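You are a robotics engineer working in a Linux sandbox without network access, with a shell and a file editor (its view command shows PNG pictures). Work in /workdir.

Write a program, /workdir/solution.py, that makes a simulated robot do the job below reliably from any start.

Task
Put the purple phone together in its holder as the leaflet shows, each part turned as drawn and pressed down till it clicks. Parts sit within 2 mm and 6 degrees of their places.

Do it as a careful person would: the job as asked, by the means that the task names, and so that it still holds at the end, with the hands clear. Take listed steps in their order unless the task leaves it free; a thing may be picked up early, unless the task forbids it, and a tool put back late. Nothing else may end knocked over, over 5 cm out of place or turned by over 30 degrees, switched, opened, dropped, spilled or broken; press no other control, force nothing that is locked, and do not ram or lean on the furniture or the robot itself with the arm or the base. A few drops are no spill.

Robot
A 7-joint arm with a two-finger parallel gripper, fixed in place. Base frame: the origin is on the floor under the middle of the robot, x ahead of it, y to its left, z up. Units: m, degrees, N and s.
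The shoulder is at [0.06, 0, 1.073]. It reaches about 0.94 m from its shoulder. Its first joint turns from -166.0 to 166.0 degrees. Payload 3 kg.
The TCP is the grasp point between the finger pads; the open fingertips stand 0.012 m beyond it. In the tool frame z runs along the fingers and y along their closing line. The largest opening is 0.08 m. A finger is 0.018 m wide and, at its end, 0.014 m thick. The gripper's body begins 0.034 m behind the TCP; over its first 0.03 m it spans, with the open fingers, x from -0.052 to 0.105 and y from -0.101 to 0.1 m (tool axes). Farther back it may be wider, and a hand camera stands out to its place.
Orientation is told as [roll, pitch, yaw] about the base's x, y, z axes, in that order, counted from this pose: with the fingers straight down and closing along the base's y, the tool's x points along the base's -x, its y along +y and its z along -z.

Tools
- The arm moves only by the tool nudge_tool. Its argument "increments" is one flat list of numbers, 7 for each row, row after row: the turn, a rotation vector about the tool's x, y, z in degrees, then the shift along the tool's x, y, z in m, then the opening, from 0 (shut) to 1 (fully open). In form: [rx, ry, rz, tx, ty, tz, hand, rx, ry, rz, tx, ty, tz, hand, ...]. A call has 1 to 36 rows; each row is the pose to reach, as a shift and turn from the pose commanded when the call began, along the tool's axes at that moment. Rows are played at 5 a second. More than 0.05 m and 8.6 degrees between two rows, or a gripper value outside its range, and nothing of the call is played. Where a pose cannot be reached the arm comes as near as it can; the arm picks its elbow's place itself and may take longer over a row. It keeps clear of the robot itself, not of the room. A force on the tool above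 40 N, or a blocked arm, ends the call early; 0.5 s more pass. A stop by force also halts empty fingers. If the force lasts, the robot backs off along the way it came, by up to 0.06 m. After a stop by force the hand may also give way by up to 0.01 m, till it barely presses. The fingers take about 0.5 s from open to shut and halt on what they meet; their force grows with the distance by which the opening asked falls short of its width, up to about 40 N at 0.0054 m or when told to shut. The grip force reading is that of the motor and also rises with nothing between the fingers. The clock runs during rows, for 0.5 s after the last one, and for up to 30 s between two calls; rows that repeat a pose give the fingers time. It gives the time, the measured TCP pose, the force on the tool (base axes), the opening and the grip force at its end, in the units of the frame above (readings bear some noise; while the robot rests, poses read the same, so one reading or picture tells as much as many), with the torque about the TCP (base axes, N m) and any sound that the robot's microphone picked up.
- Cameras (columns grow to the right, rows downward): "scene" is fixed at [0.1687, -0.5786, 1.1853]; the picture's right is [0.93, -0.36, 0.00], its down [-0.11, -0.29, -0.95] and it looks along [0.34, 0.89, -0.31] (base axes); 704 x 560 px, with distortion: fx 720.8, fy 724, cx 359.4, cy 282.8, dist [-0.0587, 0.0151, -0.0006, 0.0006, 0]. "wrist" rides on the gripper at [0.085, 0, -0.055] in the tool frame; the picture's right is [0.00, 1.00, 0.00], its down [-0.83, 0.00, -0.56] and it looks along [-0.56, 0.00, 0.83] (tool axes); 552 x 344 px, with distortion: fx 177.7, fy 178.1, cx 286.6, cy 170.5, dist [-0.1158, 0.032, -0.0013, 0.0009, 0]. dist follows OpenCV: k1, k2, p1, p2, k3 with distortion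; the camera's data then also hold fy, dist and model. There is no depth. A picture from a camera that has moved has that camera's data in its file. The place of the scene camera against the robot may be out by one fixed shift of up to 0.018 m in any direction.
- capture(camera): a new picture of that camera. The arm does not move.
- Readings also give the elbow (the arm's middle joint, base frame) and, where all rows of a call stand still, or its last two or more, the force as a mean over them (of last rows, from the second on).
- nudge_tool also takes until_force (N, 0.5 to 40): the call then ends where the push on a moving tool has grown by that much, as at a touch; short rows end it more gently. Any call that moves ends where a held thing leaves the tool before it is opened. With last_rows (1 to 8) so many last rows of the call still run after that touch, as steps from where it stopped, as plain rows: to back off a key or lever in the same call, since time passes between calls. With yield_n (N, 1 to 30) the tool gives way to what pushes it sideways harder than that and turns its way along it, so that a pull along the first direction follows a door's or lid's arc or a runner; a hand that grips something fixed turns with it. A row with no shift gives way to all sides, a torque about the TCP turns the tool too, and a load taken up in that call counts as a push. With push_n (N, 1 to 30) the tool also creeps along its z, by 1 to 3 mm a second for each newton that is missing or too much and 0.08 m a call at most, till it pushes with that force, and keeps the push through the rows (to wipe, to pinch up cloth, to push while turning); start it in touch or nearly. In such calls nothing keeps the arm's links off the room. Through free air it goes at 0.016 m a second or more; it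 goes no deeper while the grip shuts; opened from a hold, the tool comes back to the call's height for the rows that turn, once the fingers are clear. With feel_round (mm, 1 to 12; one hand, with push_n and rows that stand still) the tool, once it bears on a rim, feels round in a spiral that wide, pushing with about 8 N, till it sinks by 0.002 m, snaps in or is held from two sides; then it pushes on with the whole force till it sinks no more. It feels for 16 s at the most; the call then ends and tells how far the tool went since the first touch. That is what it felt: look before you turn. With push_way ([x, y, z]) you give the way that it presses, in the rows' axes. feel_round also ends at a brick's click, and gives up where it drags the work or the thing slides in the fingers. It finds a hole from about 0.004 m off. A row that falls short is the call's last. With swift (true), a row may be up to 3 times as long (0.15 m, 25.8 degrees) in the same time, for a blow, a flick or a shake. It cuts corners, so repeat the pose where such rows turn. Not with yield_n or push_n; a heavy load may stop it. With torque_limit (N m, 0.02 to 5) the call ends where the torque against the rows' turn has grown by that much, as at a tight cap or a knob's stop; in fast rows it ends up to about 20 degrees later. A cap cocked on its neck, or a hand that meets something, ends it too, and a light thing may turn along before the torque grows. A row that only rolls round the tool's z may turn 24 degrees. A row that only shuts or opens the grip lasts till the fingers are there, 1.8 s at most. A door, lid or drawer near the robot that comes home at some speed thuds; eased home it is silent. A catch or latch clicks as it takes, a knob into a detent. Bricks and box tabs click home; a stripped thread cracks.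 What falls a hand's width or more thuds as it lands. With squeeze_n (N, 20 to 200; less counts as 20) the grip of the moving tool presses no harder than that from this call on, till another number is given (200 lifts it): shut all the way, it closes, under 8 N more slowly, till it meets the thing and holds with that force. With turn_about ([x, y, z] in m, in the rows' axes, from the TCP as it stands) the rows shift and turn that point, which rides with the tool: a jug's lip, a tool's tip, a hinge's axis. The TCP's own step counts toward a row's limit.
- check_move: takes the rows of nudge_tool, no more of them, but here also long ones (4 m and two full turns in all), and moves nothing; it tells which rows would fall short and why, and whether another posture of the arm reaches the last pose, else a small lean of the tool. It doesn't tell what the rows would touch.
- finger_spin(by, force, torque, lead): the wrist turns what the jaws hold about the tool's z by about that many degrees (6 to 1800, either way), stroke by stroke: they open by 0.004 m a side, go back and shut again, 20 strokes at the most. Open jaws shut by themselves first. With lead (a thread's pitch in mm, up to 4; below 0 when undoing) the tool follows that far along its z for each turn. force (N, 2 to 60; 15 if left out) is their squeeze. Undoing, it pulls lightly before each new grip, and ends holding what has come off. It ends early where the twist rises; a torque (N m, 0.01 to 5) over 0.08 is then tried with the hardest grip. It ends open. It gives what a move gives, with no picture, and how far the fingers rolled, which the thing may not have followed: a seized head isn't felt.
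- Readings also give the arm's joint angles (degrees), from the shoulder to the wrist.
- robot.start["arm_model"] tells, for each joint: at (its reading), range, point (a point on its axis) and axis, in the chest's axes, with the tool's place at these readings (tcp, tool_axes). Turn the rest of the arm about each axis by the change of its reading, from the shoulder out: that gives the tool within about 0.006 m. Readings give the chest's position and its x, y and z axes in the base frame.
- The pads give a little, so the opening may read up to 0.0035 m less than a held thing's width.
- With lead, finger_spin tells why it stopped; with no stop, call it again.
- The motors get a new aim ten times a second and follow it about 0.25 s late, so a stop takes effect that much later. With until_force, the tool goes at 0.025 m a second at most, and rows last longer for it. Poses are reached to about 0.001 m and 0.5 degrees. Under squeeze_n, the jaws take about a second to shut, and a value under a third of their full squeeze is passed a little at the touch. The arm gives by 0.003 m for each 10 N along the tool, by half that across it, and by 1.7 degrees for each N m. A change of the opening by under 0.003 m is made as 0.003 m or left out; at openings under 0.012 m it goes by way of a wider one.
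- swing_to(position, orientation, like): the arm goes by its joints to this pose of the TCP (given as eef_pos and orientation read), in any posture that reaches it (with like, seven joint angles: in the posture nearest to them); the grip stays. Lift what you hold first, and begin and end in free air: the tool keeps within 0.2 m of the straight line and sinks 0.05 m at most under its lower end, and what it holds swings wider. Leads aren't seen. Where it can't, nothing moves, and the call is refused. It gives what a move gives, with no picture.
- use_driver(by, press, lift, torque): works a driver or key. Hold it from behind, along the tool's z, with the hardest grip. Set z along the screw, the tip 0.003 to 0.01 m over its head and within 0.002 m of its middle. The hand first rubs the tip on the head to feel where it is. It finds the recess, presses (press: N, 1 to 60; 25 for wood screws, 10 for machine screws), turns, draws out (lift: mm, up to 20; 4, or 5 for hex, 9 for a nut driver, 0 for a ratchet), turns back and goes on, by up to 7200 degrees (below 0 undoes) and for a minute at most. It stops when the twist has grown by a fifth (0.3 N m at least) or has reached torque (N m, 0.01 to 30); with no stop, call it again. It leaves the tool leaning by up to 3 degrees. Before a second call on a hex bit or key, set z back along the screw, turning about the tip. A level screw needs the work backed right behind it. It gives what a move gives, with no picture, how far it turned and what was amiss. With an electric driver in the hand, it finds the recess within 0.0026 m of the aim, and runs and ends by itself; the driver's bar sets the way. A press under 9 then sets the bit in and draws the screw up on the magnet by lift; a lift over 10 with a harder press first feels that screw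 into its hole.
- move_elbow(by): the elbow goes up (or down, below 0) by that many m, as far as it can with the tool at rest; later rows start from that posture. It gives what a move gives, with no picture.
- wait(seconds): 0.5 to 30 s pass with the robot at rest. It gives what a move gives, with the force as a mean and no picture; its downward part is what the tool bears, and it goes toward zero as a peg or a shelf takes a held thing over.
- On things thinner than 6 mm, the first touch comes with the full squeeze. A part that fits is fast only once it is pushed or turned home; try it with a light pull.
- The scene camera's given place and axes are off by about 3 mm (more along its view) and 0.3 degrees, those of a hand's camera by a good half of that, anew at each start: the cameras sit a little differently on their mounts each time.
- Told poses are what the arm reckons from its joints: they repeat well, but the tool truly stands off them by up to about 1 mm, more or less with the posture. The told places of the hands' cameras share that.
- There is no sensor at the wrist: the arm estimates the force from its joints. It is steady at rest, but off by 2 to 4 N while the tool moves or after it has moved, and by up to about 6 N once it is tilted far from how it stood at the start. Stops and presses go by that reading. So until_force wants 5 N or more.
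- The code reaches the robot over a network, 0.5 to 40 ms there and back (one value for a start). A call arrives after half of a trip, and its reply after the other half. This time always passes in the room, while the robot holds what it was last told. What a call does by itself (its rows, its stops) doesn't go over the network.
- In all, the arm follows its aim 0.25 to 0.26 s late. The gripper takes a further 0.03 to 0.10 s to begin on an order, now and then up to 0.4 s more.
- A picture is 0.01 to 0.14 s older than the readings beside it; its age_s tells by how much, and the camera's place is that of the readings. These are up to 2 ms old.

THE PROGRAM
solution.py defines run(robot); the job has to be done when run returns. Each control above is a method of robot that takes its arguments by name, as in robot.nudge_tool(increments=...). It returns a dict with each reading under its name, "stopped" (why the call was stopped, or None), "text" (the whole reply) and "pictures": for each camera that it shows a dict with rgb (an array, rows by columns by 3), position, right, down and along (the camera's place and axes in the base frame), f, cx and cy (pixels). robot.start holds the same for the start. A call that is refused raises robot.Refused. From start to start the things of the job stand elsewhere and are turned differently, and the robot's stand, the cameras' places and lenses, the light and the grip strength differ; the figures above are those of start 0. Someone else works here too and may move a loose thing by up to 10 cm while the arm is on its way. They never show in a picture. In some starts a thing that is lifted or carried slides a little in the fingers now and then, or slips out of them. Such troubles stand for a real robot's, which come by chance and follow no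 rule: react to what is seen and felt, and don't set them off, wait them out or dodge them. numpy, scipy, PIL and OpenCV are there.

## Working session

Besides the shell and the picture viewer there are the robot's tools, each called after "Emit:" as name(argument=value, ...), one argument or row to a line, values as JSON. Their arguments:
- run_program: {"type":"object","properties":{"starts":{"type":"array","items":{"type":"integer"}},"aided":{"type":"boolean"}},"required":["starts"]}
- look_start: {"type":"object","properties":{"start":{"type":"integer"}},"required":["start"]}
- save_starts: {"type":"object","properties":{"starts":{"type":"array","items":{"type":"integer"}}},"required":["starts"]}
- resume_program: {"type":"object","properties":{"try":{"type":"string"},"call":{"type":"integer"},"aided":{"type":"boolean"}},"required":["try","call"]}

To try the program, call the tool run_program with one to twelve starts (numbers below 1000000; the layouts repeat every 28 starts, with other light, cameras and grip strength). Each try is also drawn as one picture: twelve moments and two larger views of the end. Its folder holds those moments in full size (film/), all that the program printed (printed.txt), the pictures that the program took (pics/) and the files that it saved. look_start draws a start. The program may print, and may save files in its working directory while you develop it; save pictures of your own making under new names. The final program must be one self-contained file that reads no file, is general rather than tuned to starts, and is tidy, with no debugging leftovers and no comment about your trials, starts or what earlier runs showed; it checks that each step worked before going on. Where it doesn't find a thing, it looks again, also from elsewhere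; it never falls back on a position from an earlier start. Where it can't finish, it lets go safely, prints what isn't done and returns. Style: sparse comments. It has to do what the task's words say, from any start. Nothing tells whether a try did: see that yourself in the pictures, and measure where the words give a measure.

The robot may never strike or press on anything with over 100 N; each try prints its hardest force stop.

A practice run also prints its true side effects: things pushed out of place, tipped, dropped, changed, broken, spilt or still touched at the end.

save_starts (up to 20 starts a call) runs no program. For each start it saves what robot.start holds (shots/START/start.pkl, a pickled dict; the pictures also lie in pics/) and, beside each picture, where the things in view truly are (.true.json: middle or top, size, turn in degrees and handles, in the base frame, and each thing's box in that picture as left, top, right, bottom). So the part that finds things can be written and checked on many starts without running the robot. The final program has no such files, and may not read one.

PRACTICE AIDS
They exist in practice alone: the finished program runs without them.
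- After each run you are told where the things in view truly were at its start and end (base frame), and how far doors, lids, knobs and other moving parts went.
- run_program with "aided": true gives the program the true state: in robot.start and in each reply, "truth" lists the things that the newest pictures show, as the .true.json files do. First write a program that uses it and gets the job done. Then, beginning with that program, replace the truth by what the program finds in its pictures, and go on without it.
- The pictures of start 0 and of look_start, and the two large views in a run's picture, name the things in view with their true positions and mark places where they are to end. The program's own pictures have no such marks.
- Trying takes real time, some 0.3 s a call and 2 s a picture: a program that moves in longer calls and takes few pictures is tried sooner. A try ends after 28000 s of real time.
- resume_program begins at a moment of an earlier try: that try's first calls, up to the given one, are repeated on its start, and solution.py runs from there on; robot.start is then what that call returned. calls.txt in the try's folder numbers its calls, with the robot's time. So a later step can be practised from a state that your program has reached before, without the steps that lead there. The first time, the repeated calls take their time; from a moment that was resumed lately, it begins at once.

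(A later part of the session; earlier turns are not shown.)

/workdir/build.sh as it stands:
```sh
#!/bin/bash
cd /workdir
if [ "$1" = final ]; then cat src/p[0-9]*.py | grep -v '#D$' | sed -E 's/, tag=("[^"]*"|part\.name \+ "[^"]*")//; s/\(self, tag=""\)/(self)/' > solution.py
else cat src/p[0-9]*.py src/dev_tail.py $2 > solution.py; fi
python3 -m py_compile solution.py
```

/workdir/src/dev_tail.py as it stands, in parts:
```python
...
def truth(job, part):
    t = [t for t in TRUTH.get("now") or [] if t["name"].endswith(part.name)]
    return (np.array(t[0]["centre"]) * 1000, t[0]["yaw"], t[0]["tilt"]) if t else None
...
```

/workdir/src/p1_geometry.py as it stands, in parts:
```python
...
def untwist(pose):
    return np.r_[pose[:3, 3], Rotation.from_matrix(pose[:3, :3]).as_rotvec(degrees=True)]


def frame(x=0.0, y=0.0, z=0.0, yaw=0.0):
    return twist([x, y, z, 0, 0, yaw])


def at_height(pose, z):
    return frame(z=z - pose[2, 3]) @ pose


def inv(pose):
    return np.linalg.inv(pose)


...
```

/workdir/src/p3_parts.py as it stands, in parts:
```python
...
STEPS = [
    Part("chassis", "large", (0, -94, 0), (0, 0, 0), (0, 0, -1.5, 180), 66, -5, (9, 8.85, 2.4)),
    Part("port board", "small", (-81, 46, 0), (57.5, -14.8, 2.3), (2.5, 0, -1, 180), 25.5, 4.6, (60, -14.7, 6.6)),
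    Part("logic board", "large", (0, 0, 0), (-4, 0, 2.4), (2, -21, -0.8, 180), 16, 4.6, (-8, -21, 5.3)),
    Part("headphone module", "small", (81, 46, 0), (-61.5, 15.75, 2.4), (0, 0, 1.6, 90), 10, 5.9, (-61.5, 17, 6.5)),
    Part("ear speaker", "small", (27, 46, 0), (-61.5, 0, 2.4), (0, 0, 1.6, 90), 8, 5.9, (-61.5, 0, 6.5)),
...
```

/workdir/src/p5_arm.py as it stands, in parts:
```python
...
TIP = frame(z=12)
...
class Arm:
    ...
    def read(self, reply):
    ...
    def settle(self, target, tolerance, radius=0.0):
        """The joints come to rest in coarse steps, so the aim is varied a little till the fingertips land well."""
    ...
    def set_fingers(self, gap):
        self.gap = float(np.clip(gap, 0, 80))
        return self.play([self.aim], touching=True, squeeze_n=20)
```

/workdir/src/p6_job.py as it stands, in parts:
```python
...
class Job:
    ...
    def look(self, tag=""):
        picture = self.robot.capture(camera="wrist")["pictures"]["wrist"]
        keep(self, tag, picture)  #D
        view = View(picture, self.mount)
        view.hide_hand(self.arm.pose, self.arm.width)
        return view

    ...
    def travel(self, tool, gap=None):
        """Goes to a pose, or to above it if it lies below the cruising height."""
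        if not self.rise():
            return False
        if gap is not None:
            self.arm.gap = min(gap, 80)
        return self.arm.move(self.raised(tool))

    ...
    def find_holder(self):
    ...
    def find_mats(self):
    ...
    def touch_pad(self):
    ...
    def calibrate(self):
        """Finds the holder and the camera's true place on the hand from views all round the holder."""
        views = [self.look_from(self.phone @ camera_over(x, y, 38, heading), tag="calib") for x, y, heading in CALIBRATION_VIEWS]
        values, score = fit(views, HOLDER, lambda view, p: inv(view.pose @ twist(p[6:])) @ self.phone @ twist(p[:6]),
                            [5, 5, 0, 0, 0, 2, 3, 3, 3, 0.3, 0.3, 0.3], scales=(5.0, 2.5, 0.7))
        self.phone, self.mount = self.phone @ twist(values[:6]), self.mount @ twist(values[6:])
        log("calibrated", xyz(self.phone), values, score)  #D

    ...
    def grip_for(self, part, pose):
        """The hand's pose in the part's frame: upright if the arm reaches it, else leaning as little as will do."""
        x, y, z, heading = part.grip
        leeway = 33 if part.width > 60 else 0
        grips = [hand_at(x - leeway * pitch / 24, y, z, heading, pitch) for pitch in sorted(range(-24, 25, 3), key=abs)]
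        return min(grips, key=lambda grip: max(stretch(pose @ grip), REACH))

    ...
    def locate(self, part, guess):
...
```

Emit:
run_program(
  starts=[13,2],
  aided=true,
)

```text
start 13: the program ran to its end; ended at 753 s after 740 calls; force stops 1, the hardest at 42 N; side effects: none; picture: runs/019_start13/film.png
truly, at the start (base frame, m): phone chassis middle [0.519, 0.583, 0.755], turned -96.0 degrees; logic board middle [0.612, 0.574, 0.753], turned -96.0 degrees; port board middle [0.669, 0.198, 0.753], turned -91.0 degrees; selfie camera middle [0.668, 0.144, 0.753], turned -91.0 degrees; ear speaker middle [0.667, 0.09, 0.753], turned -91.0 degrees; headphone module middle [0.666, 0.036, 0.753], turned -91.0 degrees; speaker block middle [0.619, 0.199, 0.754], turned -91.0 degrees; coin motor middle [0.618, 0.145, 0.753], turned -91.0 degrees; wide camera middle [0.617, 0.091, 0.753], turned -91.0 degrees; zoom camera middle [0.616, 0.037, 0.753], turned -91.0 degrees; square shield middle [0.567, 0.2, 0.752], turned -91.0 degrees; long shield middle [0.566, 0.146, 0.752], turned -91.0 degrees; micro sim middle [0.565, 0.092, 0.751], turned -91.0 degrees; memory card middle [0.564, 0.038, 0.751], turned -91.0 degrees; link board middle [0.515, 0.201, 0.752], turned -91.0 degrees; pouch battery middle [0.73, 0.17, 0.753], turned -91.0 degrees
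truly, at the end (base frame, m): phone chassis middle [0.519, 0.583, 0.755], turned -96.0 degrees; logic board middle [0.612, 0.574, 0.753], turned -96.0 degrees; port board middle [0.666, 0.198, 0.753], turned -91.0 degrees; selfie camera middle [0.664, 0.144, 0.753], turned -91.0 degrees; ear speaker middle [0.663, 0.09, 0.753], turned -91.0 degrees; headphone module middle [0.662, 0.036, 0.753], turned -91.0 degrees; speaker block middle [0.616, 0.199, 0.754], turned -91.0 degrees; wide camera middle [0.613, 0.091, 0.753], turned -91.0 degrees; zoom camera middle [0.612, 0.037, 0.753], turned -91.0 degrees; square shield middle [0.564, 0.2, 0.752], turned -91.0 degrees; long shield middle [0.563, 0.147, 0.752], turned -91.0 degrees; micro sim middle [0.573, 0.091, 0.743], turned -91.0 degrees; memory card middle [0.56, 0.038, 0.751], turned -90.0 degrees; link board middle [0.512, 0.201, 0.752], turned -91.0 degrees; pouch battery middle [0.727, 0.17, 0.753], turned -91.0 degrees; charging coil middle [0.725, 0.062, 0.752], turned -91.0 degrees
1   0.02] [-2.27 -0.94 -0.18]
TRIAL micro_sim pos f 2.2 ez -0.25 ey 0.09 w -1.3 -1.3 F 0.3 tilt 0 z 747.0 None
 275    >> stopped in row 2: the force on the tool passed its limit at 42 N (the readings are from after the stop); the commanded pose is now the measured one None [] [-18.0, 33.7, 23.5, 130.5, -36.0, 22.3, -52.9]
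LOST micro sim (array([574.,  90., 743.]), -91.0, 180)
 278   search [ 1.5 -2.   0.   0. ] 0.95
 278   refine [ 1.28 -2.03 -0.28 -0.21] 0.77 [560.6   38.39 751.1  -91.04] (array([561.,  38., 751.]), -91.0, 0)
 281    settle 8 [-0.21 -0.2   0.15 -0.5  -0.1  -0.34] [-1.29  0.01 -0.84]
TRIAL memory_card sq20 f 2.2 ez -0.15 ey -0.20 w -1.5 -1.5 F 17.6 tilt 17 z 753.0 None
 283    settle 1 [ 0.19 -0.31 -0.15 -0.1  -0.    0.16] [-0.46 -0.77 -1.38]
 287    settle 6 [-0.02 -0.05 -0.05  0.5   0.1  -0.34] [-0.98  0.51 -1.59]
TRIAL memory_card pos f 2.2 ez 0.05 ey -0.05 w -1.1 -1.1 F 21.5 tilt 0 z 752.0 None
 289    settle 1 [-0.01 -0.1   0.45  0.    0.    0.16] [-1.62 -0.02 -1.53]
 291    settle 1 [-0.22 -0.01  0.15 -0.    0.   -0.02] [-0.48  0.48 -1.33]
TRIAL memory_card light f 2.2 ez -0.15 ey -0.01 w -0.1 -0.1 F 0.2 tilt 4 z 753.0 None
 296    settle 2 [-0.41  0.1   0.25  0.    0.    0.16] [-0.05  0.43 -0.78]
 298    settle 5 [0.27 0.19 0.05 0.   0.   0.21] [-1.33 -0.44 -0.36]
TRIAL memory_card two f 2.2 ez -0.05 ey 0.19 w -1.3 -1.3 F 24.2 tilt 3 z 752.0 -0.09999999999999964
 301    settle 1 [-0.    0.2  -0.25  0.1   0.    0.16] [-0.9  -0.43 -1.92]
 306    settle 10 [ 0.02 -0.15  0.55  0.1   0.    0.02] [-2.14 -1.29 -1.68]
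TRIAL memory_card near f 2.2 ez -0.55 ey -0.15 w -1.1 -1.1 F 21.6 tilt 0 z 752.0 1.6999999999999993
 310    settle 3 [ 0.39 -0.31 -0.05 -0.3  -0.    0.06] [-1.84 -0.42 -0.68]
 313    settle 5 [ 0.13 -0.21  0.05 -0.3  -0.    0.05] [-2.23 -0.12 -0.44]
TRIAL memory_card sq40 f 2.2 ez -0.05 ey -0.21 w -1.9 -1.9 F 41.0 tilt 12 z 752.0 None
 315    settle 1 [ 0.09 -0.11 -0.25  0.2   0.1   0.06] [-1.91 -0.98 -0.81]
 318    settle 4 [ 0.18 -0.15 -0.25 -0.2   0.2   0.21] [-0.04  0.04 -1.26]
TRIAL memory_card sq20 f 2.2 ez 0.25 ey -0.15 w -1.4 -1.4 F 19.1 tilt 9 z 752.0 None
 320    settle 1 [ 0.1   0.29 -0.15 -0.1  -0.3   0.06] [-0.59  0.98 -1.42]
 322    settle 1 [-0.1   0.14  0.25  0.3   0.3   0.06] [-1.93  0.07 -0.13]
TRIAL memory_card pos f 2.2 ez -0.25 ey 0.14 w -1.5 -1.6 F 1.5 tilt 149 z 755.0 None
 325    settle 2 [ 0.09 -0.41 -0.15 -0.2   0.2  -0.43] [-1.99 -0.6   0.04]
LOST memory card (array([560.,  38., 751.]), -90.0, 180)

start 2: the program ran to its end; ended at 858 s after 862 calls; force stops 1, the hardest at 40 N; side effects: none; picture: runs/019_start2/film.png
truly, at the start (base frame, m): phone chassis middle [0.065, 0.657, 0.755], turned -36.0 degrees; logic board middle [0.12, 0.733, 0.753], turned -36.0 degrees; port board middle [0.42, 0.49, 0.753], turned -40.0 degrees; selfie camera middle [0.461, 0.456, 0.753], turned -40.0 degrees; ear speaker middle [0.503, 0.422, 0.753], turned -40.0 degrees; headphone module middle [0.545, 0.387, 0.753], turned -40.0 degrees; speaker block middle [0.388, 0.452, 0.754], turned -40.0 degrees; coin motor middle [0.43, 0.417, 0.753], turned -40.0 degrees; wide camera middle [0.471, 0.383, 0.753], turned -40.0 degrees; zoom camera middle [0.513, 0.349, 0.753], turned -40.0 degrees; square shield middle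 [0.355, 0.412, 0.752], turned -40.0 degrees; long shield middle [0.397, 0.377, 0.752], turned -40.0 degrees; micro sim middle [0.438, 0.343, 0.751], turned -40.0 degrees; memory card middle [0.48, 0.309, 0.751], turned -40.0 degrees; link board middle [0.322, 0.372, 0.752], turned -40.0 degrees; pouch battery middle [0.48, 0.521, 0.753], turned -40.0 degrees
truly, at the end (base frame, m): phone chassis middle [0.065, 0.657, 0.755], turned -36.0 degrees; logic board middle [0.12, 0.733, 0.753], turned -36.0 degrees; selfie camera middle [0.461, 0.456, 0.753], turned -40.0 degrees; ear speaker middle [0.503, 0.421, 0.753], turned -40.0 degrees; headphone module middle [0.544, 0.387, 0.753], turned -40.0 degrees; speaker block middle [0.388, 0.452, 0.754], turned -40.0 degrees; wide camera middle [0.471, 0.383, 0.753], turned -40.0 degrees; zoom camera middle [0.512, 0.348, 0.753], turned -40.0 degrees; square shield middle [0.354, 0.412, 0.752], turned -40.0 degrees; long shield middle [0.396, 0.377, 0.752], turned -40.0 degrees; micro sim middle [0.441, 0.348, 0.748], turned -40.0 degrees; memory card middle [0.48, 0.309, 0.751], turned -40.0 degrees; link board middle [0.321, 0.372, 0.752], turned -40.0 degrees; pouch battery middle [0.48, 0.521, 0.753], turned -40.0 degrees; charging coil middle [0.563, 0.452, 0.752], turned -40.0 degrees; antenna cover middle [0.363, 0.337, 0.754], turned 50.0 degrees
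1 ey -0.27 w -0.2 -0.2 F 0.9 tilt 5 z 752.0 None
 290    settle 1 [ 0.   -0.15 -0.01  0.1  -0.2   0.03] [-0.78  0.35  1.37]
 293    settle 4 [-0.11  0.02 -0.31  0.1  -0.2   0.03] [-2.06  0.49  0.83]
TRIAL memory_card two f 2.2 ez 0.31 ey 0.02 w -1.3 -1.3 F 19.0 tilt 7 z 752.0 -0.09999999999999964
 296    settle 2 [-0.01 -0.01 -0.61  0.2   0.5   0.03] [-1.07  2.58 -0.59]
 300    settle 6 [ 0.01  0.29 -0.11 -0.2   0.2  -0.11] [-2.28  3.15  0.86]
TRIAL memory_card near f 2.2 ez 0.11 ey 0.29 w -1.4 -1.4 F 18.2 tilt 10 z 753.0 1.6999999999999993
 302    settle 1 [-0.24  0.19 -0.21  0.1  -0.2   0.23] [-1.26  0.81 -0.49]
 306    settle 8 [ 0.08 -0.2  -0.81 -0.1  -0.    0.02] [-1.65  2.7   0.72]
 307    >> stopped in row 2: the force on the tool passed its limit at 40 N (the readings are from after the stop); the commanded pose is now the measured one None [] [1.3, 35.5, 30.4, 128.2, -41.6, 26.4, -74.6]
TRIAL memory_card sq40 f 2.2 ez 0.81 ey -0.20 w -1.3 -11.0 F 29.9 tilt 0 z 747.0 None
 314    settle 9 [ 0.15 -0.28 -1.51  0.    0.    0.03] [ 2.21  2.76 26.26]
 319    settle 8 [-0.09  0.17  0.19  0.    0.    0.42] [-2.09  1.26  0.12]
TRIAL memory_card sq20 f 2.2 ez -0.19 ey 0.17 w -1.0 -1.0 F 18.0 tilt 4 z 752.0 None
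 325    settle 6 [-0.27 -0.31 -0.11  0.    0.    0.03] [-0.98  1.31 -0.11]
 329    settle 7 [-0.31 -0.    0.39  0.1   0.4   0.08] [-1.97  1.44  0.31]
TRIAL memory_card pos f 2.2 ez -0.39 ey -0.00 w -1.6 -1.6 F 30.3 tilt 5 z 752.0 None
 331    settle 2 [-0.32  0.25  0.09 -0.    0.   -0.17] [-1.07  2.66 -0.48]
 337    settle 11 [ 0.33 -0.29  0.09 -0.    0.   -0.  ] [-1.97  0.74 -0.24]
TRIAL memory_card light f 2.2 ez -0.09 ey -0.29 w -0.3 -0.3 F 0.8 tilt 8 z 752.0 None
 340    settle 3 [-0.26 -0.45  0.39 -0.3   0.4  -0.06] [-2.31  3.04  0.33]
 346    settle 12 [-0.3   0.54  0.19 -0.    0.   -0.15] [-1.21  0.55 -0.17]
TRIAL memory_card two f 2.2 ez -0.19 ey 0.54 w -1.5 -1.5 F 19.5 tilt 14 z 753.0 -0.3000000000000007
 348    settle 1 [ 0.14 -0.14 -0.21 -0.    0.   -0.07] [-2.59  0.27  1.73]
 354    settle 12 [ 0.37  0.29 -0.51  0.    0.    0.02] [-2.52  1.73  1.2 ]
TRIAL memory_card near f 2.2 ez 0.51 ey 0.29 w -1.9 -1.9 F 19.8 tilt 21 z 753.0 2.5
 358    settle 3 [-0.43 -0.04 -0.41 -0.    0.   -0.07] [-1.98  2.24  0.43]
 364    settle 12 [-0.35 -0.41 -0.11  0.2   0.2   0.05] [-1.01  0.56  0.04]
TRIAL memory_card sq40 f 2.2 ez 0.11 ey -0.41 w -1.9 -1.9 F 29.8 tilt 16 z 753.0 None
 368    settle 3 [-0.16  0.12  0.29  0.    0.1  -0.07] [-1.26  1.66  0.26]
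```

```bash
cd /workdir && for s in 13 2; do grep -E "TRIAL|LOST|>>|^Z" runs/019_start$s/printed.txt | cut -c1-170; done
```

```text
Z [np.float64(751.0844209978942), np.float64(751.0387891127438), np.float64(751.218315069108), np.float64(751.0203965697917), np.float64(751.1686609572868)] 751.152482171
TRIAL square_shield sq20 f 1.2 ez -0.35 ey -0.54 w -1.1 -1.1 F 18.3 tilt 6 z 754.0 None
TRIAL square_shield pos f 1.2 ez -0.15 ey 0.23 w -0.9 -0.9 F 19.7 tilt 1 z 755.0 None
TRIAL square_shield light f 1.2 ez 0.05 ey 0.16 w -0.1 -0.1 F 3.2 tilt 7 z 755.0 None
TRIAL square_shield two f 1.2 ez -0.25 ey -0.21 w -0.9 -0.9 F 16.7 tilt 5 z 753.0 0.0
TRIAL square_shield near f 1.2 ez 0.15 ey 0.16 w -0.9 -0.9 F 19.1 tilt 2 z 753.0 2.1000000000000014
TRIAL square_shield sq40 f 1.2 ez -0.25 ey -0.16 w -1.5 -1.5 F 41.2 tilt 5 z 753.0 None
TRIAL square_shield sq20 f 1.2 ez 0.55 ey 0.03 w -1.1 -1.1 F 20.1 tilt 0 z 753.0 None
TRIAL square_shield pos f 1.2 ez 0.15 ey -0.04 w -1.1 -1.1 F 18.3 tilt 7 z 753.0 None
TRIAL square_shield light f 1.2 ez 0.05 ey -0.18 w 0.0 0.0 F 0.6 tilt 2 z 753.0 None
TRIAL square_shield two f 1.2 ez 0.45 ey -0.22 w -0.9 -0.9 F 17.4 tilt 1 z 751.0 0.0
TRIAL square_shield near f 1.2 ez -0.05 ey -0.28 w -1.1 -1.1 F 18.9 tilt 8 z 753.0 2.1000000000000014
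TRIAL square_shield sq40 f 1.2 ez -0.05 ey 0.18 w -1.5 -1.5 F 41.4 tilt 6 z 753.0 None
TRIAL long_shield sq20 f 1.2 ez 0.05 ey -0.26 w -1.1 -1.1 F 19.1 tilt 10 z 754.0 None
TRIAL long_shield pos f 1.2 ez 0.05 ey -0.04 w -1.1 -1.1 F 19.8 tilt 9 z 754.0 None
TRIAL long_shield light f 1.2 ez -0.25 ey 0.29 w 0.0 0.0 F 0.2 tilt 5 z 753.0 None
TRIAL long_shield two f 1.2 ez 0.35 ey -0.12 w -0.9 -0.9 F 17.2 tilt 0 z 752.0 0.0
TRIAL long_shield near f 1.2 ez 0.25 ey -0.07 w -0.9 -0.9 F 17.0 tilt 0 z 752.0 2.0
TRIAL long_shield sq40 f 1.2 ez 0.15 ey -0.17 w -1.5 -1.5 F 41.2 tilt 10 z 753.0 None
TRIAL long_shield sq20 f 1.2 ez -0.45 ey -0.07 w -1.1 -1.1 F 19.6 tilt 9 z 754.0 None
TRIAL long_shield pos f 1.2 ez 0.25 ey 0.12 w -1.1 -1.1 F 18.9 tilt 9 z 753.0 None
TRIAL long_shield light f 1.2 ez -0.05 ey -0.25 w 0.0 0.0 F 0.5 tilt 1 z 753.0 None
TRIAL long_shield two f 1.2 ez 0.05 ey -0.21 w -0.9 -0.9 F 19.6 tilt 2 z 753.0 0.0
TRIAL long_shield near f 1.2 ez 0.35 ey 0.07 w -1.2 -1.2 F 22.0 tilt 8 z 754.0 2.0
TRIAL long_shield sq40 f 1.2 ez 0.45 ey 0.17 w -1.5 -1.5 F 40.8 tilt 14 z 755.0 None
TRIAL link_board sq20 f 1.2 ez 0.35 ey 0.05 w -1.1 -1.2 F 20.4 tilt 9 z 753.0 None
TRIAL link_board pos f 1.2 ez -0.25 ey -0.32 w -1.0 -1.0 F 20.3 tilt 0 z 752.0 None
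TRIAL link_board light f 1.2 ez 0.15 ey -0.07 w -0.3 -0.3 F 2.4 tilt 6 z 752.0 None
TRIAL link_board two f 1.2 ez 0.35 ey 0.17 w -1.2 -1.2 F 20.1 tilt 10 z 754.0 0.0
TRIAL link_board near f 1.2 ez -0.25 ey 0.20 w -1.0 -1.0 F 20.7 tilt 5 z 754.0 1.8000000000000007
TRIAL link_board sq40 f 1.2 ez -0.35 ey 0.07 w -1.3 -1.3 F 41.1 tilt 0 z 753.0 None
TRIAL link_board sq20 f 1.2 ez 0.15 ey -0.04 w -1.0 -1.0 F 19.5 tilt 0 z 752.0 None
 236    >> stopped in row 1: the held thing left the tool; the commanded pose is now the measured one None [] [11.0, 28.5, 10.2, 135.2, -16.4, 17.4, 37.2]
TRIAL link_board pos f 1.2 ez -0.05 ey -0.19 w -1.9 -1.9 F 40.6 tilt 20 z 755.0 None
TRIAL link_board light f 1.2 ez -0.05 ey -0.16 w -0.2 -0.2 F 2.5 tilt 3 z 753.0 None
TRIAL link_board two f 1.2 ez 0.55 ey 0.08 w -1.0 -1.0 F 17.5 tilt 1 z 752.0 0.0
TRIAL link_board near f 1.2 ez -0.15 ey 0.06 w -1.1 -1.1 F 20.0 tilt 11 z 753.0 2.1999999999999993
TRIAL link_board sq40 f 1.2 ez -0.45 ey 0.02 w -1.2 -1.2 F 40.3 tilt 4 z 756.0 None
TRIAL micro_sim sq20 f 2.2 ez -0.05 ey -0.41 w -1.3 -1.3 F 17.0 tilt 7 z 752.0 None
TRIAL micro_sim pos f 2.2 ez -0.25 ey 0.09 w -1.3 -1.3 F 0.3 tilt 0 z 747.0 None
 275    >> stopped in row 2: the force on the tool passed its limit at 42 N (the readings are from after the stop); the commanded pose is now the measured one None [] [-1
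LOST micro sim (array([574.,  90., 743.]), -91.0, 180)
TRIAL memory_card sq20 f 2.2 ez -0.15 ey -0.20 w -1.5 -1.5 F 17.6 tilt 17 z 753.0 None
TRIAL memory_card pos f 2.2 ez 0.05 ey -0.05 w -1.1 -1.1 F 21.5 tilt 0 z 752.0 None
TRIAL memory_card light f 2.2 ez -0.15 ey -0.01 w -0.1 -0.1 F 0.2 tilt 4 z 753.0 None
TRIAL memory_card two f 2.2 ez -0.05 ey 0.19 w -1.3 -1.3 F 24.2 tilt 3 z 752.0 -0.09999999999999964
TRIAL memory_card near f 2.2 ez -0.55 ey -0.15 w -1.1 -1.1 F 21.6 tilt 0 z 752.0 1.6999999999999993
TRIAL memory_card sq40 f 2.2 ez -0.05 ey -0.21 w -1.9 -1.9 F 41.0 tilt 12 z 752.0 None
TRIAL memory_card sq20 f 2.2 ez 0.25 ey -0.15 w -1.4 -1.4 F 19.1 tilt 9 z 752.0 None
TRIAL memory_card pos f 2.2 ez -0.25 ey 0.14 w -1.5 -1.6 F 1.5 tilt 149 z 755.0 None
LOST memory card (array([560.,  38., 751.]), -90.0, 180)
Z [np.float64(752.1339910310822), np.float64(752.7898715892431), np.float64(753.0440053732759), np.float64(752.763632471999), np.float64(752.5363592234326)] 752.592028335
TRIAL square_shield sq20 f 1.2 ez -0.09 ey 0.15 w -0.8 -0.8 F 18.1 tilt 3 z 753.0 None
TRIAL square_shield pos f 1.2 ez -0.49 ey 0.01 w -0.9 -0.9 F 17.6 tilt 0 z 753.0 None
TRIAL square_shield light f 1.2 ez 0.31 ey 0.03 w -0.2 -0.2 F 2.6 tilt 5 z 753.0 None
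TRIAL square_shield two f 1.2 ez -0.09 ey 0.07 w -0.9 -0.9 F 16.5 tilt 2 z 753.0 0.0
TRIAL square_shield near f 1.2 ez -0.09 ey 0.07 w -1.1 -1.1 F 17.9 tilt 6 z 753.0 2.1000000000000014
TRIAL square_shield sq40 f 1.2 ez -0.19 ey 0.02 w -1.1 -1.1 F 30.1 tilt 0 z 752.0 None
TRIAL square_shield sq20 f 1.2 ez 0.41 ey 0.21 w -0.9 -0.9 F 17.9 tilt 5 z 753.0 None
TRIAL square_shield pos f 1.2 ez -0.39 ey 0.17 w -1.1 -1.1 F 17.6 tilt 7 z 754.0 None
  84    >> stopped in row 1: the held thing left the tool; the commanded pose is now the measured one None [] [18.4, 34.4, 30.6, 130.8, -43.6, 24.8, -54.6]
TRIAL square_shield light f 1.2 ez 0.31 ey 0.02 w -1.1 -1.1 F 25.8 tilt 2 z 753.0 None
TRIAL square_shield two f 1.2 ez 0.21 ey -0.05 w -0.9 -0.9 F 15.9 tilt 3 z 753.0 0.0
TRIAL square_shield near f 1.2 ez -0.19 ey -0.05 w -1.1 -1.1 F 17.7 tilt 9 z 754.0 2.1000000000000014
TRIAL square_shield sq40 f 1.2 ez -0.09 ey 0.02 w -1.4 -1.4 F 29.4 tilt 7 z 753.0 None
TRIAL long_shield sq20 f 1.2 ez 0.41 ey -0.19 w -1.0 -1.0 F 19.6 tilt 0 z 752.0 None
TRIAL long_shield pos f 1.2 ez 0.31 ey -0.07 w -1.1 -1.1 F 18.7 tilt 10 z 753.0 None
TRIAL long_shield light f 1.2 ez 0.01 ey 0.02 w 0.0 0.0 F 0.6 tilt 2 z 753.0 None
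TRIAL long_shield two f 1.2 ez -0.39 ey 0.10 w -1.0 -1.0 F 18.4 tilt 0 z 753.0 0.0
TRIAL long_shield near f 1.2 ez -0.59 ey -0.11 w -1.0 -1.0 F 18.4 tilt 1 z 753.0 2.0
TRIAL long_shield sq40 f 1.2 ez 0.21 ey -0.37 w -1.2 -1.2 F 30.6 tilt 0 z 752.0 None
TRIAL long_shield sq20 f 1.2 ez 0.11 ey -0.25 w -1.2 -1.2 F 20.0 tilt 13 z 754.0 None
TRIAL long_shield pos f 1.2 ez 0.21 ey 0.06 w -1.1 -1.1 F 19.1 tilt 11 z 754.0 None
TRIAL long_shield light f 1.2 ez -0.19 ey -0.08 w 0.0 0.0 F 0.6 tilt 5 z 753.0 None
TRIAL long_shield two f 1.2 ez 0.01 ey -0.30 w -1.0 -1.0 F 17.5 tilt 1 z 752.0 0.0
TRIAL long_shield near f 1.2 ez 0.01 ey 0.33 w -1.2 -1.2 F 19.0 tilt 10 z 754.0 2.0
TRIAL long_shield sq40 f 1.2 ez -0.19 ey -0.10 w -1.2 -1.2 F 29.8 tilt 0 z 753.0 None
TRIAL link_board sq20 f 1.2 ez 0.01 ey 0.04 w -0.9 -0.9 F 17.7 tilt 5 z 752.0 None
TRIAL link_board pos f 1.2 ez 0.01 ey -0.17 w -1.1 -1.1 F 17.7 tilt 7 z 753.0 None
TRIAL link_board light f 1.2 ez 0.01 ey -0.06 w -1.3 -1.3 F 26.0 tilt 8 z 753.0 None
TRIAL link_board two f 1.2 ez 0.11 ey -0.05 w -0.9 -0.9 F 18.0 tilt 5 z 752.0 0.0
TRIAL link_board near f 1.2 ez 0.41 ey 0.04 w -1.2 -1.2 F 17.6 tilt 15 z 754.0 2.1000000000000014
TRIAL link_board sq40 f 1.2 ez 0.01 ey -0.05 w -1.4 -1.4 F 30.1 tilt 14 z 755.0 None
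TRIAL link_board sq20 f 1.2 ez 0.01 ey 0.19 w -1.2 -1.2 F 18.7 tilt 14 z 754.0 None
TRIAL link_board pos f 1.2 ez -0.29 ey 0.05 w -1.6 -1.6 F 1.4 tilt 33 z 757.0 None
TRIAL link_board light f 1.2 ez -0.09 ey 0.02 w -0.1 -0.1 F 1.6 tilt 0 z 754.0 None
TRIAL link_board two f 1.2 ez -0.09 ey 0.15 w -0.9 -0.9 F 18.8 tilt 0 z 752.0 0.0
TRIAL link_board near f 1.2 ez -0.69 ey 0.20 w -2.1 -2.1 F 19.6 tilt 28 z 756.0 2.1000000000000014
TRIAL link_board sq40 f 1.2 ez -0.19 ey 0.09 w -1.1 -1.1 F 29.8 tilt 0 z 752.0 None
TRIAL micro_sim sq20 f 2.2 ez -0.39 ey 0.43 w -1.7 -1.7 F 17.5 tilt 17 z 753.0 None
TRIAL micro_sim pos f 2.2 ez 0.21 ey 0.09 w -1.1 -1.1 F 17.5 tilt 5 z 752.0 None
TRIAL micro_sim light f 2.2 ez -0.19 ey -0.16 w -0.1 -0.1 F 0.0 tilt 0 z 747.0 None
LOST micro sim (array([441., 348., 748.]), -40.0, 68)
TRIAL memory_card sq20 f 2.2 ez -0.29 ey -0.01 w -1.0 -1.0 F 17.6 tilt 1 z 752.0 None
TRIAL memory_card pos f 2.2 ez 0.31 ey 0.13 w -1.4 -1.6 F 29.7 tilt 5 z 751.0 None
TRIAL memory_card light f 2.2 ez 0.41 ey -0.27 w -0.2 -0.2 F 0.9 tilt 5 z 752.0 None
TRIAL memory_card two f 2.2 ez 0.31 ey 0.02 w -1.3 -1.3 F 19.0 tilt 7 z 752.0 -0.09999999999999964
TRIAL memory_card near f 2.2 ez 0.11 ey 0.29 w -1.4 -1.4 F 18.2 tilt 10 z 753.0 1.6999999999999993
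 307    >> stopped in row 2: the force on the tool passed its limit at 40 N (the readings are from after the stop); the commanded pose is now the measured one None [] [1.
TRIAL memory_card sq40 f 2.2 ez 0.81 ey -0.20 w -1.3 -11.0 F 29.9 tilt 0 z 747.0 None
TRIAL memory_card sq20 f 2.2 ez -0.19 ey 0.17 w -1.0 -1.0 F 18.0 tilt 4 z 752.0 None
TRIAL memory_card pos f 2.2 ez -0.39 ey -0.00 w -1.6 -1.6 F 30.3 tilt 5 z 752.0 None
TRIAL memory_card light f 2.2 ez -0.09 ey -0.29 w -0.3 -0.3 F 0.8 tilt 8 z 752.0 None
TRIAL memory_card two f 2.2 ez -0.19 ey 0.54 w -1.5 -1.5 F 19.5 tilt 14 z 753.0 -0.3000000000000007
TRIAL memory_card near f 2.2 ez 0.51 ey 0.29 w -1.9 -1.9 F 19.8 tilt 21 z 753.0 2.5
TRIAL memory_card sq40 f 2.2 ez 0.11 ey -0.41 w -1.9 -1.9 F 29.8 tilt 16 z 753.0 None
```

```bash
cd /workdir && cat > x4.py <<'EOF'
from dataclasses import replace
def exp(self):
    self.find_holder(); self.touch_pad()
    self.calibrate(); self.find_mats()
    P={p.name:p for p in STEPS}; arm=self.arm; rng=np.random.default_rng(1)
    zs=[]
    for name in ("zoom camera","wide camera","selfie camera","ear speaker"):
        part=P[name]; zs.append(self.locate(part,self.mats["small"]@frame(*part.rest[:2],0,part.rest[2]))[2,3])
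    z=np.mean(zs+[self.mats["small"][2,3]]); print("Z",np.array(zs),z,self.mats["small"][2,3])
    def tilt(part,tag):
        self.look(tag); t=truth(self,part); return t and t[2]
    modes=[0.9,0.6,0.3,0.0,"down"]
    for name,grips in (("link board",(((0,0,-1,90),15),((0,0,-1,180),11))),("micro sim",(((0,0,-1.8,90),15),((0,0,-1.8,180),12))),("memory card",(((0,0,-1.8,90),15),((0,0,-1.8,180),11)))):
      lost=False
      for grip,w in grips:
        if lost: break
        part=replace(P[name],grip=grip,width=w); home=pose=at_height(self.locate(part,self.mats["small"]@frame(*part.rest[:2],0,part.rest[2])),z)
        for k in range(10):
            mode=modes[k%5]
            g=self.grip_for(part,pose); T=pose@g
            if k==0: self.travel(T,w+7)
            T=T@frame(0,rng.normal(0,.2))
            arm.settle(frame(z=0.5*(mode=="down"))@T,0.3); err=(arm.pose@TIP-T@TIP)[:3,3]
            w0=t0=f0=None
            if mode=="down":
                rows=[]
                for i in range(7):
                    r=untwist(inv(arm.aim)@frame(z=-0.3*(i+1))@arm.aim); rows+=[*r[3:],*r[:3]/1000,(arm.gap/80 if i<2 else 0)]
                arm.gap=0; A=frame(z=-2.1)@arm.aim; arm.read(self.robot.nudge_tool(increments=[float(x) for x in rows],squeeze_n=20)); arm.aim=A; f0=arm.force[2]; w0=(arm.pose@TIP-T@TIP)[2,3]
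            else:
                arm.set_fingers(w+mode); w0=arm.width-w; f0=arm.reply["grip_force"]; t0=tilt(part,"s1"); arm.set_fingers(0)
            t1=tilt(part,"s2")
            print("TRIAL",name.replace(" ","_"),w,mode,"ez %.2f"%err[2],"| w %.1f F %.1f tilt"%(w0,f0),t0,"| w %.1f F"%(arm.width-w),arm.reply["grip_force"],"tilt",t1,flush=True)
            if t1 is None or t1>40: lost=True; arm.set_fingers(w+7); break
            arm.set_fingers(w+7)
Job.run=exp
EOF
./build.sh dev x4.py
```

```text
(no output)
```

Emit:
run_program(
  starts=[13,2],
  aided=true,
)

```text
start 13: the program ran to its end; ended at 463 s after 481 calls; force stops 0; side effects: none; picture: runs/020_start13/film.png
truly, at the start (base frame, m): phone chassis middle [0.519, 0.583, 0.755], turned -96.0 degrees; logic board middle [0.612, 0.574, 0.753], turned -96.0 degrees; port board middle [0.669, 0.198, 0.753], turned -91.0 degrees; selfie camera middle [0.668, 0.144, 0.753], turned -91.0 degrees; ear speaker middle [0.667, 0.09, 0.753], turned -91.0 degrees; headphone module middle [0.666, 0.036, 0.753], turned -91.0 degrees; speaker block middle [0.619, 0.199, 0.754], turned -91.0 degrees; coin motor middle [0.618, 0.145, 0.753], turned -91.0 degrees; wide camera middle [0.617, 0.091, 0.753], turned -91.0 degrees; zoom camera middle [0.616, 0.037, 0.753], turned -91.0 degrees; square shield middle [0.567, 0.2, 0.752], turned -91.0 degrees; long shield middle [0.566, 0.146, 0.752], turned -91.0 degrees; micro sim middle [0.565, 0.092, 0.751], turned -91.0 degrees; memory card middle [0.564, 0.038, 0.751], turned -91.0 degrees; link board middle [0.515, 0.201, 0.752], turned -91.0 degrees; pouch battery middle [0.73, 0.17, 0.753], turned -91.0 degrees
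truly, at the end (base frame, m): phone chassis middle [0.519, 0.583, 0.755], turned -96.0 degrees; logic board middle [0.612, 0.574, 0.753], turned -96.0 degrees; port board middle [0.668, 0.199, 0.753], turned -91.0 degrees; selfie camera middle [0.668, 0.145, 0.753], turned -91.0 degrees; ear speaker middle [0.666, 0.091, 0.753], turned -91.0 degrees; headphone module middle [0.665, 0.037, 0.753], turned -91.0 degrees; zoom camera middle [0.616, 0.037, 0.753], turned -90.0 degrees; long shield middle [0.566, 0.146, 0.752], turned -91.0 degrees; micro sim middle [0.568, 0.092, 0.751], turned -91.0 degrees; memory card middle [0.564, 0.038, 0.751], turned -93.0 degrees; pouch battery middle [0.73, 0.171, 0.753], turned -91.0 degrees; charging coil middle [0.728, 0.063, 0.752], turned -91.0 degrees; back shell middle [0.708, 0.565, 0.754], turned -96.0 degrees; camera bezel middle [0.513, 0.093, 0.752], turned -1.0 degrees; small parts rest middle [0.621, 0.118, 0.748], turned -91.0 degrees
7 F 2.0 tilt None | w -1.3 F 20.3 tilt 5
 164    settle 4 [-0.25 -0.28  0.09 -0.1   0.2  -0.21] [-0.97 -0.53 -2.19]
TRIAL memory_card 15 0.9 ez -0.09 | w 1.6 F 0.0 tilt 0 | w -1.3 F 20.2 tilt 8
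 167    settle 1 [-0.25 -0.05  0.09 -0.1   0.2  -0.21] [-0.96 -0.51 -2.35]
TRIAL memory_card 15 0.6 ez -0.09 | w 1.6 F 0.0 tilt 0 | w -1.0 F 19.7 tilt 4
 169    settle 3 [-0.03  0.28 -0.11 -0.   -0.3  -0.21] [-0.98 -0.37 -1.89]
TRIAL memory_card 15 0.3 ez 0.11 | w 2.2 F 0.0 tilt 0 | w -1.3 F 19.8 tilt 11
 171    settle 2 [-0.03  0.29 -0.11 -0.   -0.3  -0.21] [-0.62 -0.5  -1.27]
TRIAL memory_card 15 0.0 ez 0.11 | w 1.6 F 0.1 tilt 0 | w -1.3 F 20.1 tilt 6
 173    settle 1 [ 0.16  0.15 -0.01 -0.    0.1   0.09] [-0.17 -0.44 -1.3 ]
TRIAL memory_card 15 down ez 0.51 | w 0.2 F 1.1 tilt None | w -1.3 F 16.5 tilt 8
 176   search [ 0.5  1.   0.  -3. ] 0.95
 177   refine [ 0.61  1.27 -0.33 -1.45] 0.83 [563.57  38.29 751.06 -92.24] (array([564.,  38., 751.]), -92.0, 0)
 178    settle 2 [ 0.19  0.2  -0.11 -0.   -0.1  -0.24] [-1.19 -1.57 -1.29]
TRIAL memory_card 11 0.9 ez 0.11 | w 1.7 F 0.0 tilt 0 | w -1.6 F 24.2 tilt 17
 180    settle 1 [ 0.2   0.18 -0.11  0.   -0.1   0.26] [-0.95 -1.83 -1.  ]
TRIAL memory_card 11 0.6 ez 0.11 | w 2.3 F 0.0 tilt 0 | w -1.6 F 22.6 tilt 13
 182    settle 4 [-0.2   0.27 -0.01 -0.1   0.3  -0.04] [-0.22 -0.29 -0.48]
TRIAL memory_card 11 0.3 ez 0.01 | w 0.1 F 0.0 tilt 0 | w -1.1 F 23.2 tilt 0
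 185    settle 1 [-0.2   0.1  -0.01 -0.1   0.3  -0.04] [-0.31 -0.12 -0.53]
TRIAL memory_card 11 0.0 ez 0.01 | w -0.1 F 0.6 tilt 0 | w -1.0 F 17.0 tilt 0
 187    settle 1 [-0.2   0.06  0.49 -0.1   0.3  -0.04] [-0.37 -0.15 -0.53]
TRIAL memory_card 11 down ez 0.01 | w -0.7 F 3.0 tilt None | w -1.1 F 22.1 tilt 0
 189    settle 1 [-0.2   0.07 -0.01 -0.   -0.1  -0.04] [-0.87 -1.24  0.14]
TRIAL memory_card 11 0.9 ez 0.01 | w 1.0 F 0.0 tilt 0 | w -1.1 F 20.9 tilt 0
 194    settle 9 [ 0.11  0.47 -0.11 -0.   -0.1  -0.04] [ 0.24 -0.48 -0.58]
TRIAL memory_card 11 0.6 ez 0.11 | w 1.9 F 0.1 tilt 0 | w -1.6 F 22.6 tilt 13
 197    settle 4 [ 0.2   0.15  0.09  0.1  -0.1  -0.04] [ 0.22 -0.1  -1.52]
TRIAL memory_card 11 0.3 ez -0.09 | w 2.4 F 0.0 tilt 0 | w -1.1 F 21.2 tilt 1
 200    settle 1 [ 0.2   0.09  0.19  0.1  -0.1  -0.04] [-0.01  0.06 -1.5 ]
TRIAL memory_card 11 0.0 ez -0.19 | w 0.1 F 0.0 tilt 0 | w -1.1 F 22.9 tilt 0
 203    settle 4 [-0.21 -0.18  0.69 -0.   -0.1  -0.04] [-1.59  0.09 -1.09]
TRIAL memory_card 11 down ez -0.19 | w -0.3 F 4.4 tilt None | w -1.5 F 18.9 tilt 18

start 2: the program ran to its end; ended at 441 s after 491 calls; force stops 0; side effects: none; picture: runs/020_start2/film.png
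truly, at the start (base frame, m): phone chassis middle [0.065, 0.657, 0.755], turned -36.0 degrees; logic board middle [0.12, 0.733, 0.753], turned -36.0 degrees; port board middle [0.42, 0.49, 0.753], turned -40.0 degrees; selfie camera middle [0.461, 0.456, 0.753], turned -40.0 degrees; ear speaker middle [0.503, 0.422, 0.753], turned -40.0 degrees; headphone module middle [0.545, 0.387, 0.753], turned -40.0 degrees; speaker block middle [0.388, 0.452, 0.754], turned -40.0 degrees; coin motor middle [0.43, 0.417, 0.753], turned -40.0 degrees; wide camera middle [0.471, 0.383, 0.753], turned -40.0 degrees; zoom camera middle [0.513, 0.349, 0.753], turned -40.0 degrees; square shield middle [0.355, 0.412, 0.752], turned -40.0 degrees; long shield middle [0.397, 0.377, 0.752], turned -40.0 degrees; micro sim middle [0.438, 0.343, 0.751], turned -40.0 degrees; memory card middle [0.48, 0.309, 0.751], turned -40.0 degrees; link board middle [0.322, 0.372, 0.752], turned -40.0 degrees; pouch battery middle [0.48, 0.521, 0.753], turned -40.0 degrees
truly, at the end (base frame, m): phone chassis middle [0.065, 0.657, 0.755], turned -36.0 degrees; logic board middle [0.12, 0.733, 0.753], turned -36.0 degrees; selfie camera middle [0.462, 0.456, 0.753], turned -40.0 degrees; ear speaker middle [0.503, 0.422, 0.753], turned -40.0 degrees; headphone module middle [0.545, 0.387, 0.753], turned -40.0 degrees; zoom camera middle [0.513, 0.349, 0.753], turned -40.0 degrees; square shield middle [0.355, 0.412, 0.752], turned -40.0 degrees; long shield middle [0.397, 0.377, 0.752], turned -40.0 degrees; micro sim middle [0.438, 0.343, 0.751], turned -40.0 degrees; memory card middle [0.481, 0.308, 0.751], turned -40.0 degrees; link board middle [0.322, 0.372, 0.752], turned -40.0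 degrees; pouch battery middle [0.48, 0.521, 0.753], turned -40.0 degrees; charging coil middle [0.563, 0.452, 0.752], turned -40.0 degrees; antenna cover middle [0.363, 0.337, 0.754], turned 50.0 degrees; back shell middle [0.176, 0.811, 0.754], turned -36.0 degrees; camera bezel middle [0.405, 0.303, 0.752], turned 50.0 degrees
-0.6 F 2.3 tilt None | w -0.9 F 17.1 tilt 5
 170    settle 2 [ 0.15  0.08  0.06 -0.1   0.1  -0.05] [-2.19  1.76  0.17]
TRIAL memory_card 15 0.9 ez -0.06 | w 1.1 F 0.1 tilt 0 | w -1.2 F 17.3 tilt 7
 171    settle 1 [ 0.15  0.09  0.06 -0.1   0.1  -0.05] [-2.3   1.58  0.42]
TRIAL memory_card 15 0.6 ez -0.06 | w 0.8 F 0.0 tilt 0 | w -0.9 F 17.0 tilt 0
 174    settle 1 [ 0.22  0.27  0.06  0.2  -0.3  -0.05] [-1.58  1.43  0.58]
TRIAL memory_card 15 0.3 ez -0.06 | w 0.1 F 0.1 tilt 0 | w -0.9 F 17.4 tilt 0
 176    settle 1 [ 0.22  0.05  0.06  0.2  -0.3  -0.05] [-1.53  1.44  0.59]
TRIAL memory_card 15 0.0 ez -0.06 | w 0.1 F 0.0 tilt 0 | w -0.9 F 17.8 tilt 0
 178    settle 1 [-0.28  0.02  0.36 -0.1   0.1  -0.05] [-0.35  2.15  0.11]
TRIAL memory_card 15 down ez 0.14 | w -0.1 F 5.2 tilt None | w -0.9 F 17.1 tilt 0
 181   search [-0.5 -0.5  0.  -0. ] 0.95
 182   refine [-0.27 -0.75  0.39 -0.95] 0.86 [480.23 309.26 752.68 -40.57] (array([480., 309., 751.]), -40.0, 0)
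 183    settle 4 [-0.11 -0.15  0.76  0.3  -0.3   0.43] [-3.17  0.51  1.16]
TRIAL memory_card 11 0.9 ez -0.76 | w 1.1 F 0.0 tilt 0 | w -1.0 F 18.2 tilt 4
 185    settle 1 [ 0.02  0.23  0.36  0.    0.2  -0.07] [-2.66  2.13 -1.3 ]
TRIAL memory_card 11 0.6 ez -0.36 | w 1.0 F 0.0 tilt 0 | w -1.1 F 17.8 tilt 5
 187    settle 1 [ 0.02 -0.08  0.26  0.    0.2  -0.07] [-2.77  2.11 -1.77]
TRIAL memory_card 11 0.3 ez -0.26 | w -0.1 F 0.1 tilt 0 | w -1.0 F 18.1 tilt 0
 190    settle 1 [-0.06  0.23  0.36  0.    0.2  -0.07] [-2.75  2.12 -1.77]
TRIAL memory_card 11 0.0 ez -0.36 | w 0.0 F 0.0 tilt 0 | w -1.0 F 18.0 tilt 0
 192    settle 1 [-0.05 -0.19 -0.04 -0.4  -0.1  -0.07] [-1.4  2.3 -0.7]
TRIAL memory_card 11 down ez 0.54 | w -1.2 F 1.2 tilt None | w -1.3 F 18.1 tilt 7
 194    settle 1 [ 0.17  0.15 -0.44 -0.2  -0.3  -0.07] [-0.6  -1.35 -1.37]
TRIAL memory_card 11 0.9 ez 0.44 | w 0.7 F 0.1 tilt 0 | w -1.0 F 17.6 tilt 0
 197    settle 2 [ 0.05  0.38  0.06  0.3  -0.1   0.43] [-2.32  1.44  0.09]
TRIAL memory_card 11 0.6 ez -0.06 | w 1.0 F 0.0 tilt 0 | w -1.0 F 18.0 tilt 0
 200    settle 2 [-0.13  0.2  -0.14  0.4  -0.   -0.07] [-1.63  1.03  0.43]
TRIAL memory_card 11 0.3 ez 0.14 | w 0.0 F 0.0 tilt 0 | w -1.0 F 18.2 tilt 2
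 203    settle 5 [ 0.21 -0.38 -0.14 -0.1  -0.3   0.33] [-2.37  2.78  0.76]
TRIAL memory_card 11 0.0 ez 0.14 | w 0.0 F 0.0 tilt 0 | w -1.0 F 18.3 tilt 2
 206    settle 1 [-0.2   0.18 -0.14  0.1   0.4   0.33] [-1.9   2.31  0.12]
TRIAL memory_card 11 down ez 0.64 | w -0.8 F 3.2 tilt None | w -1.0 F 17.7 tilt 1
```

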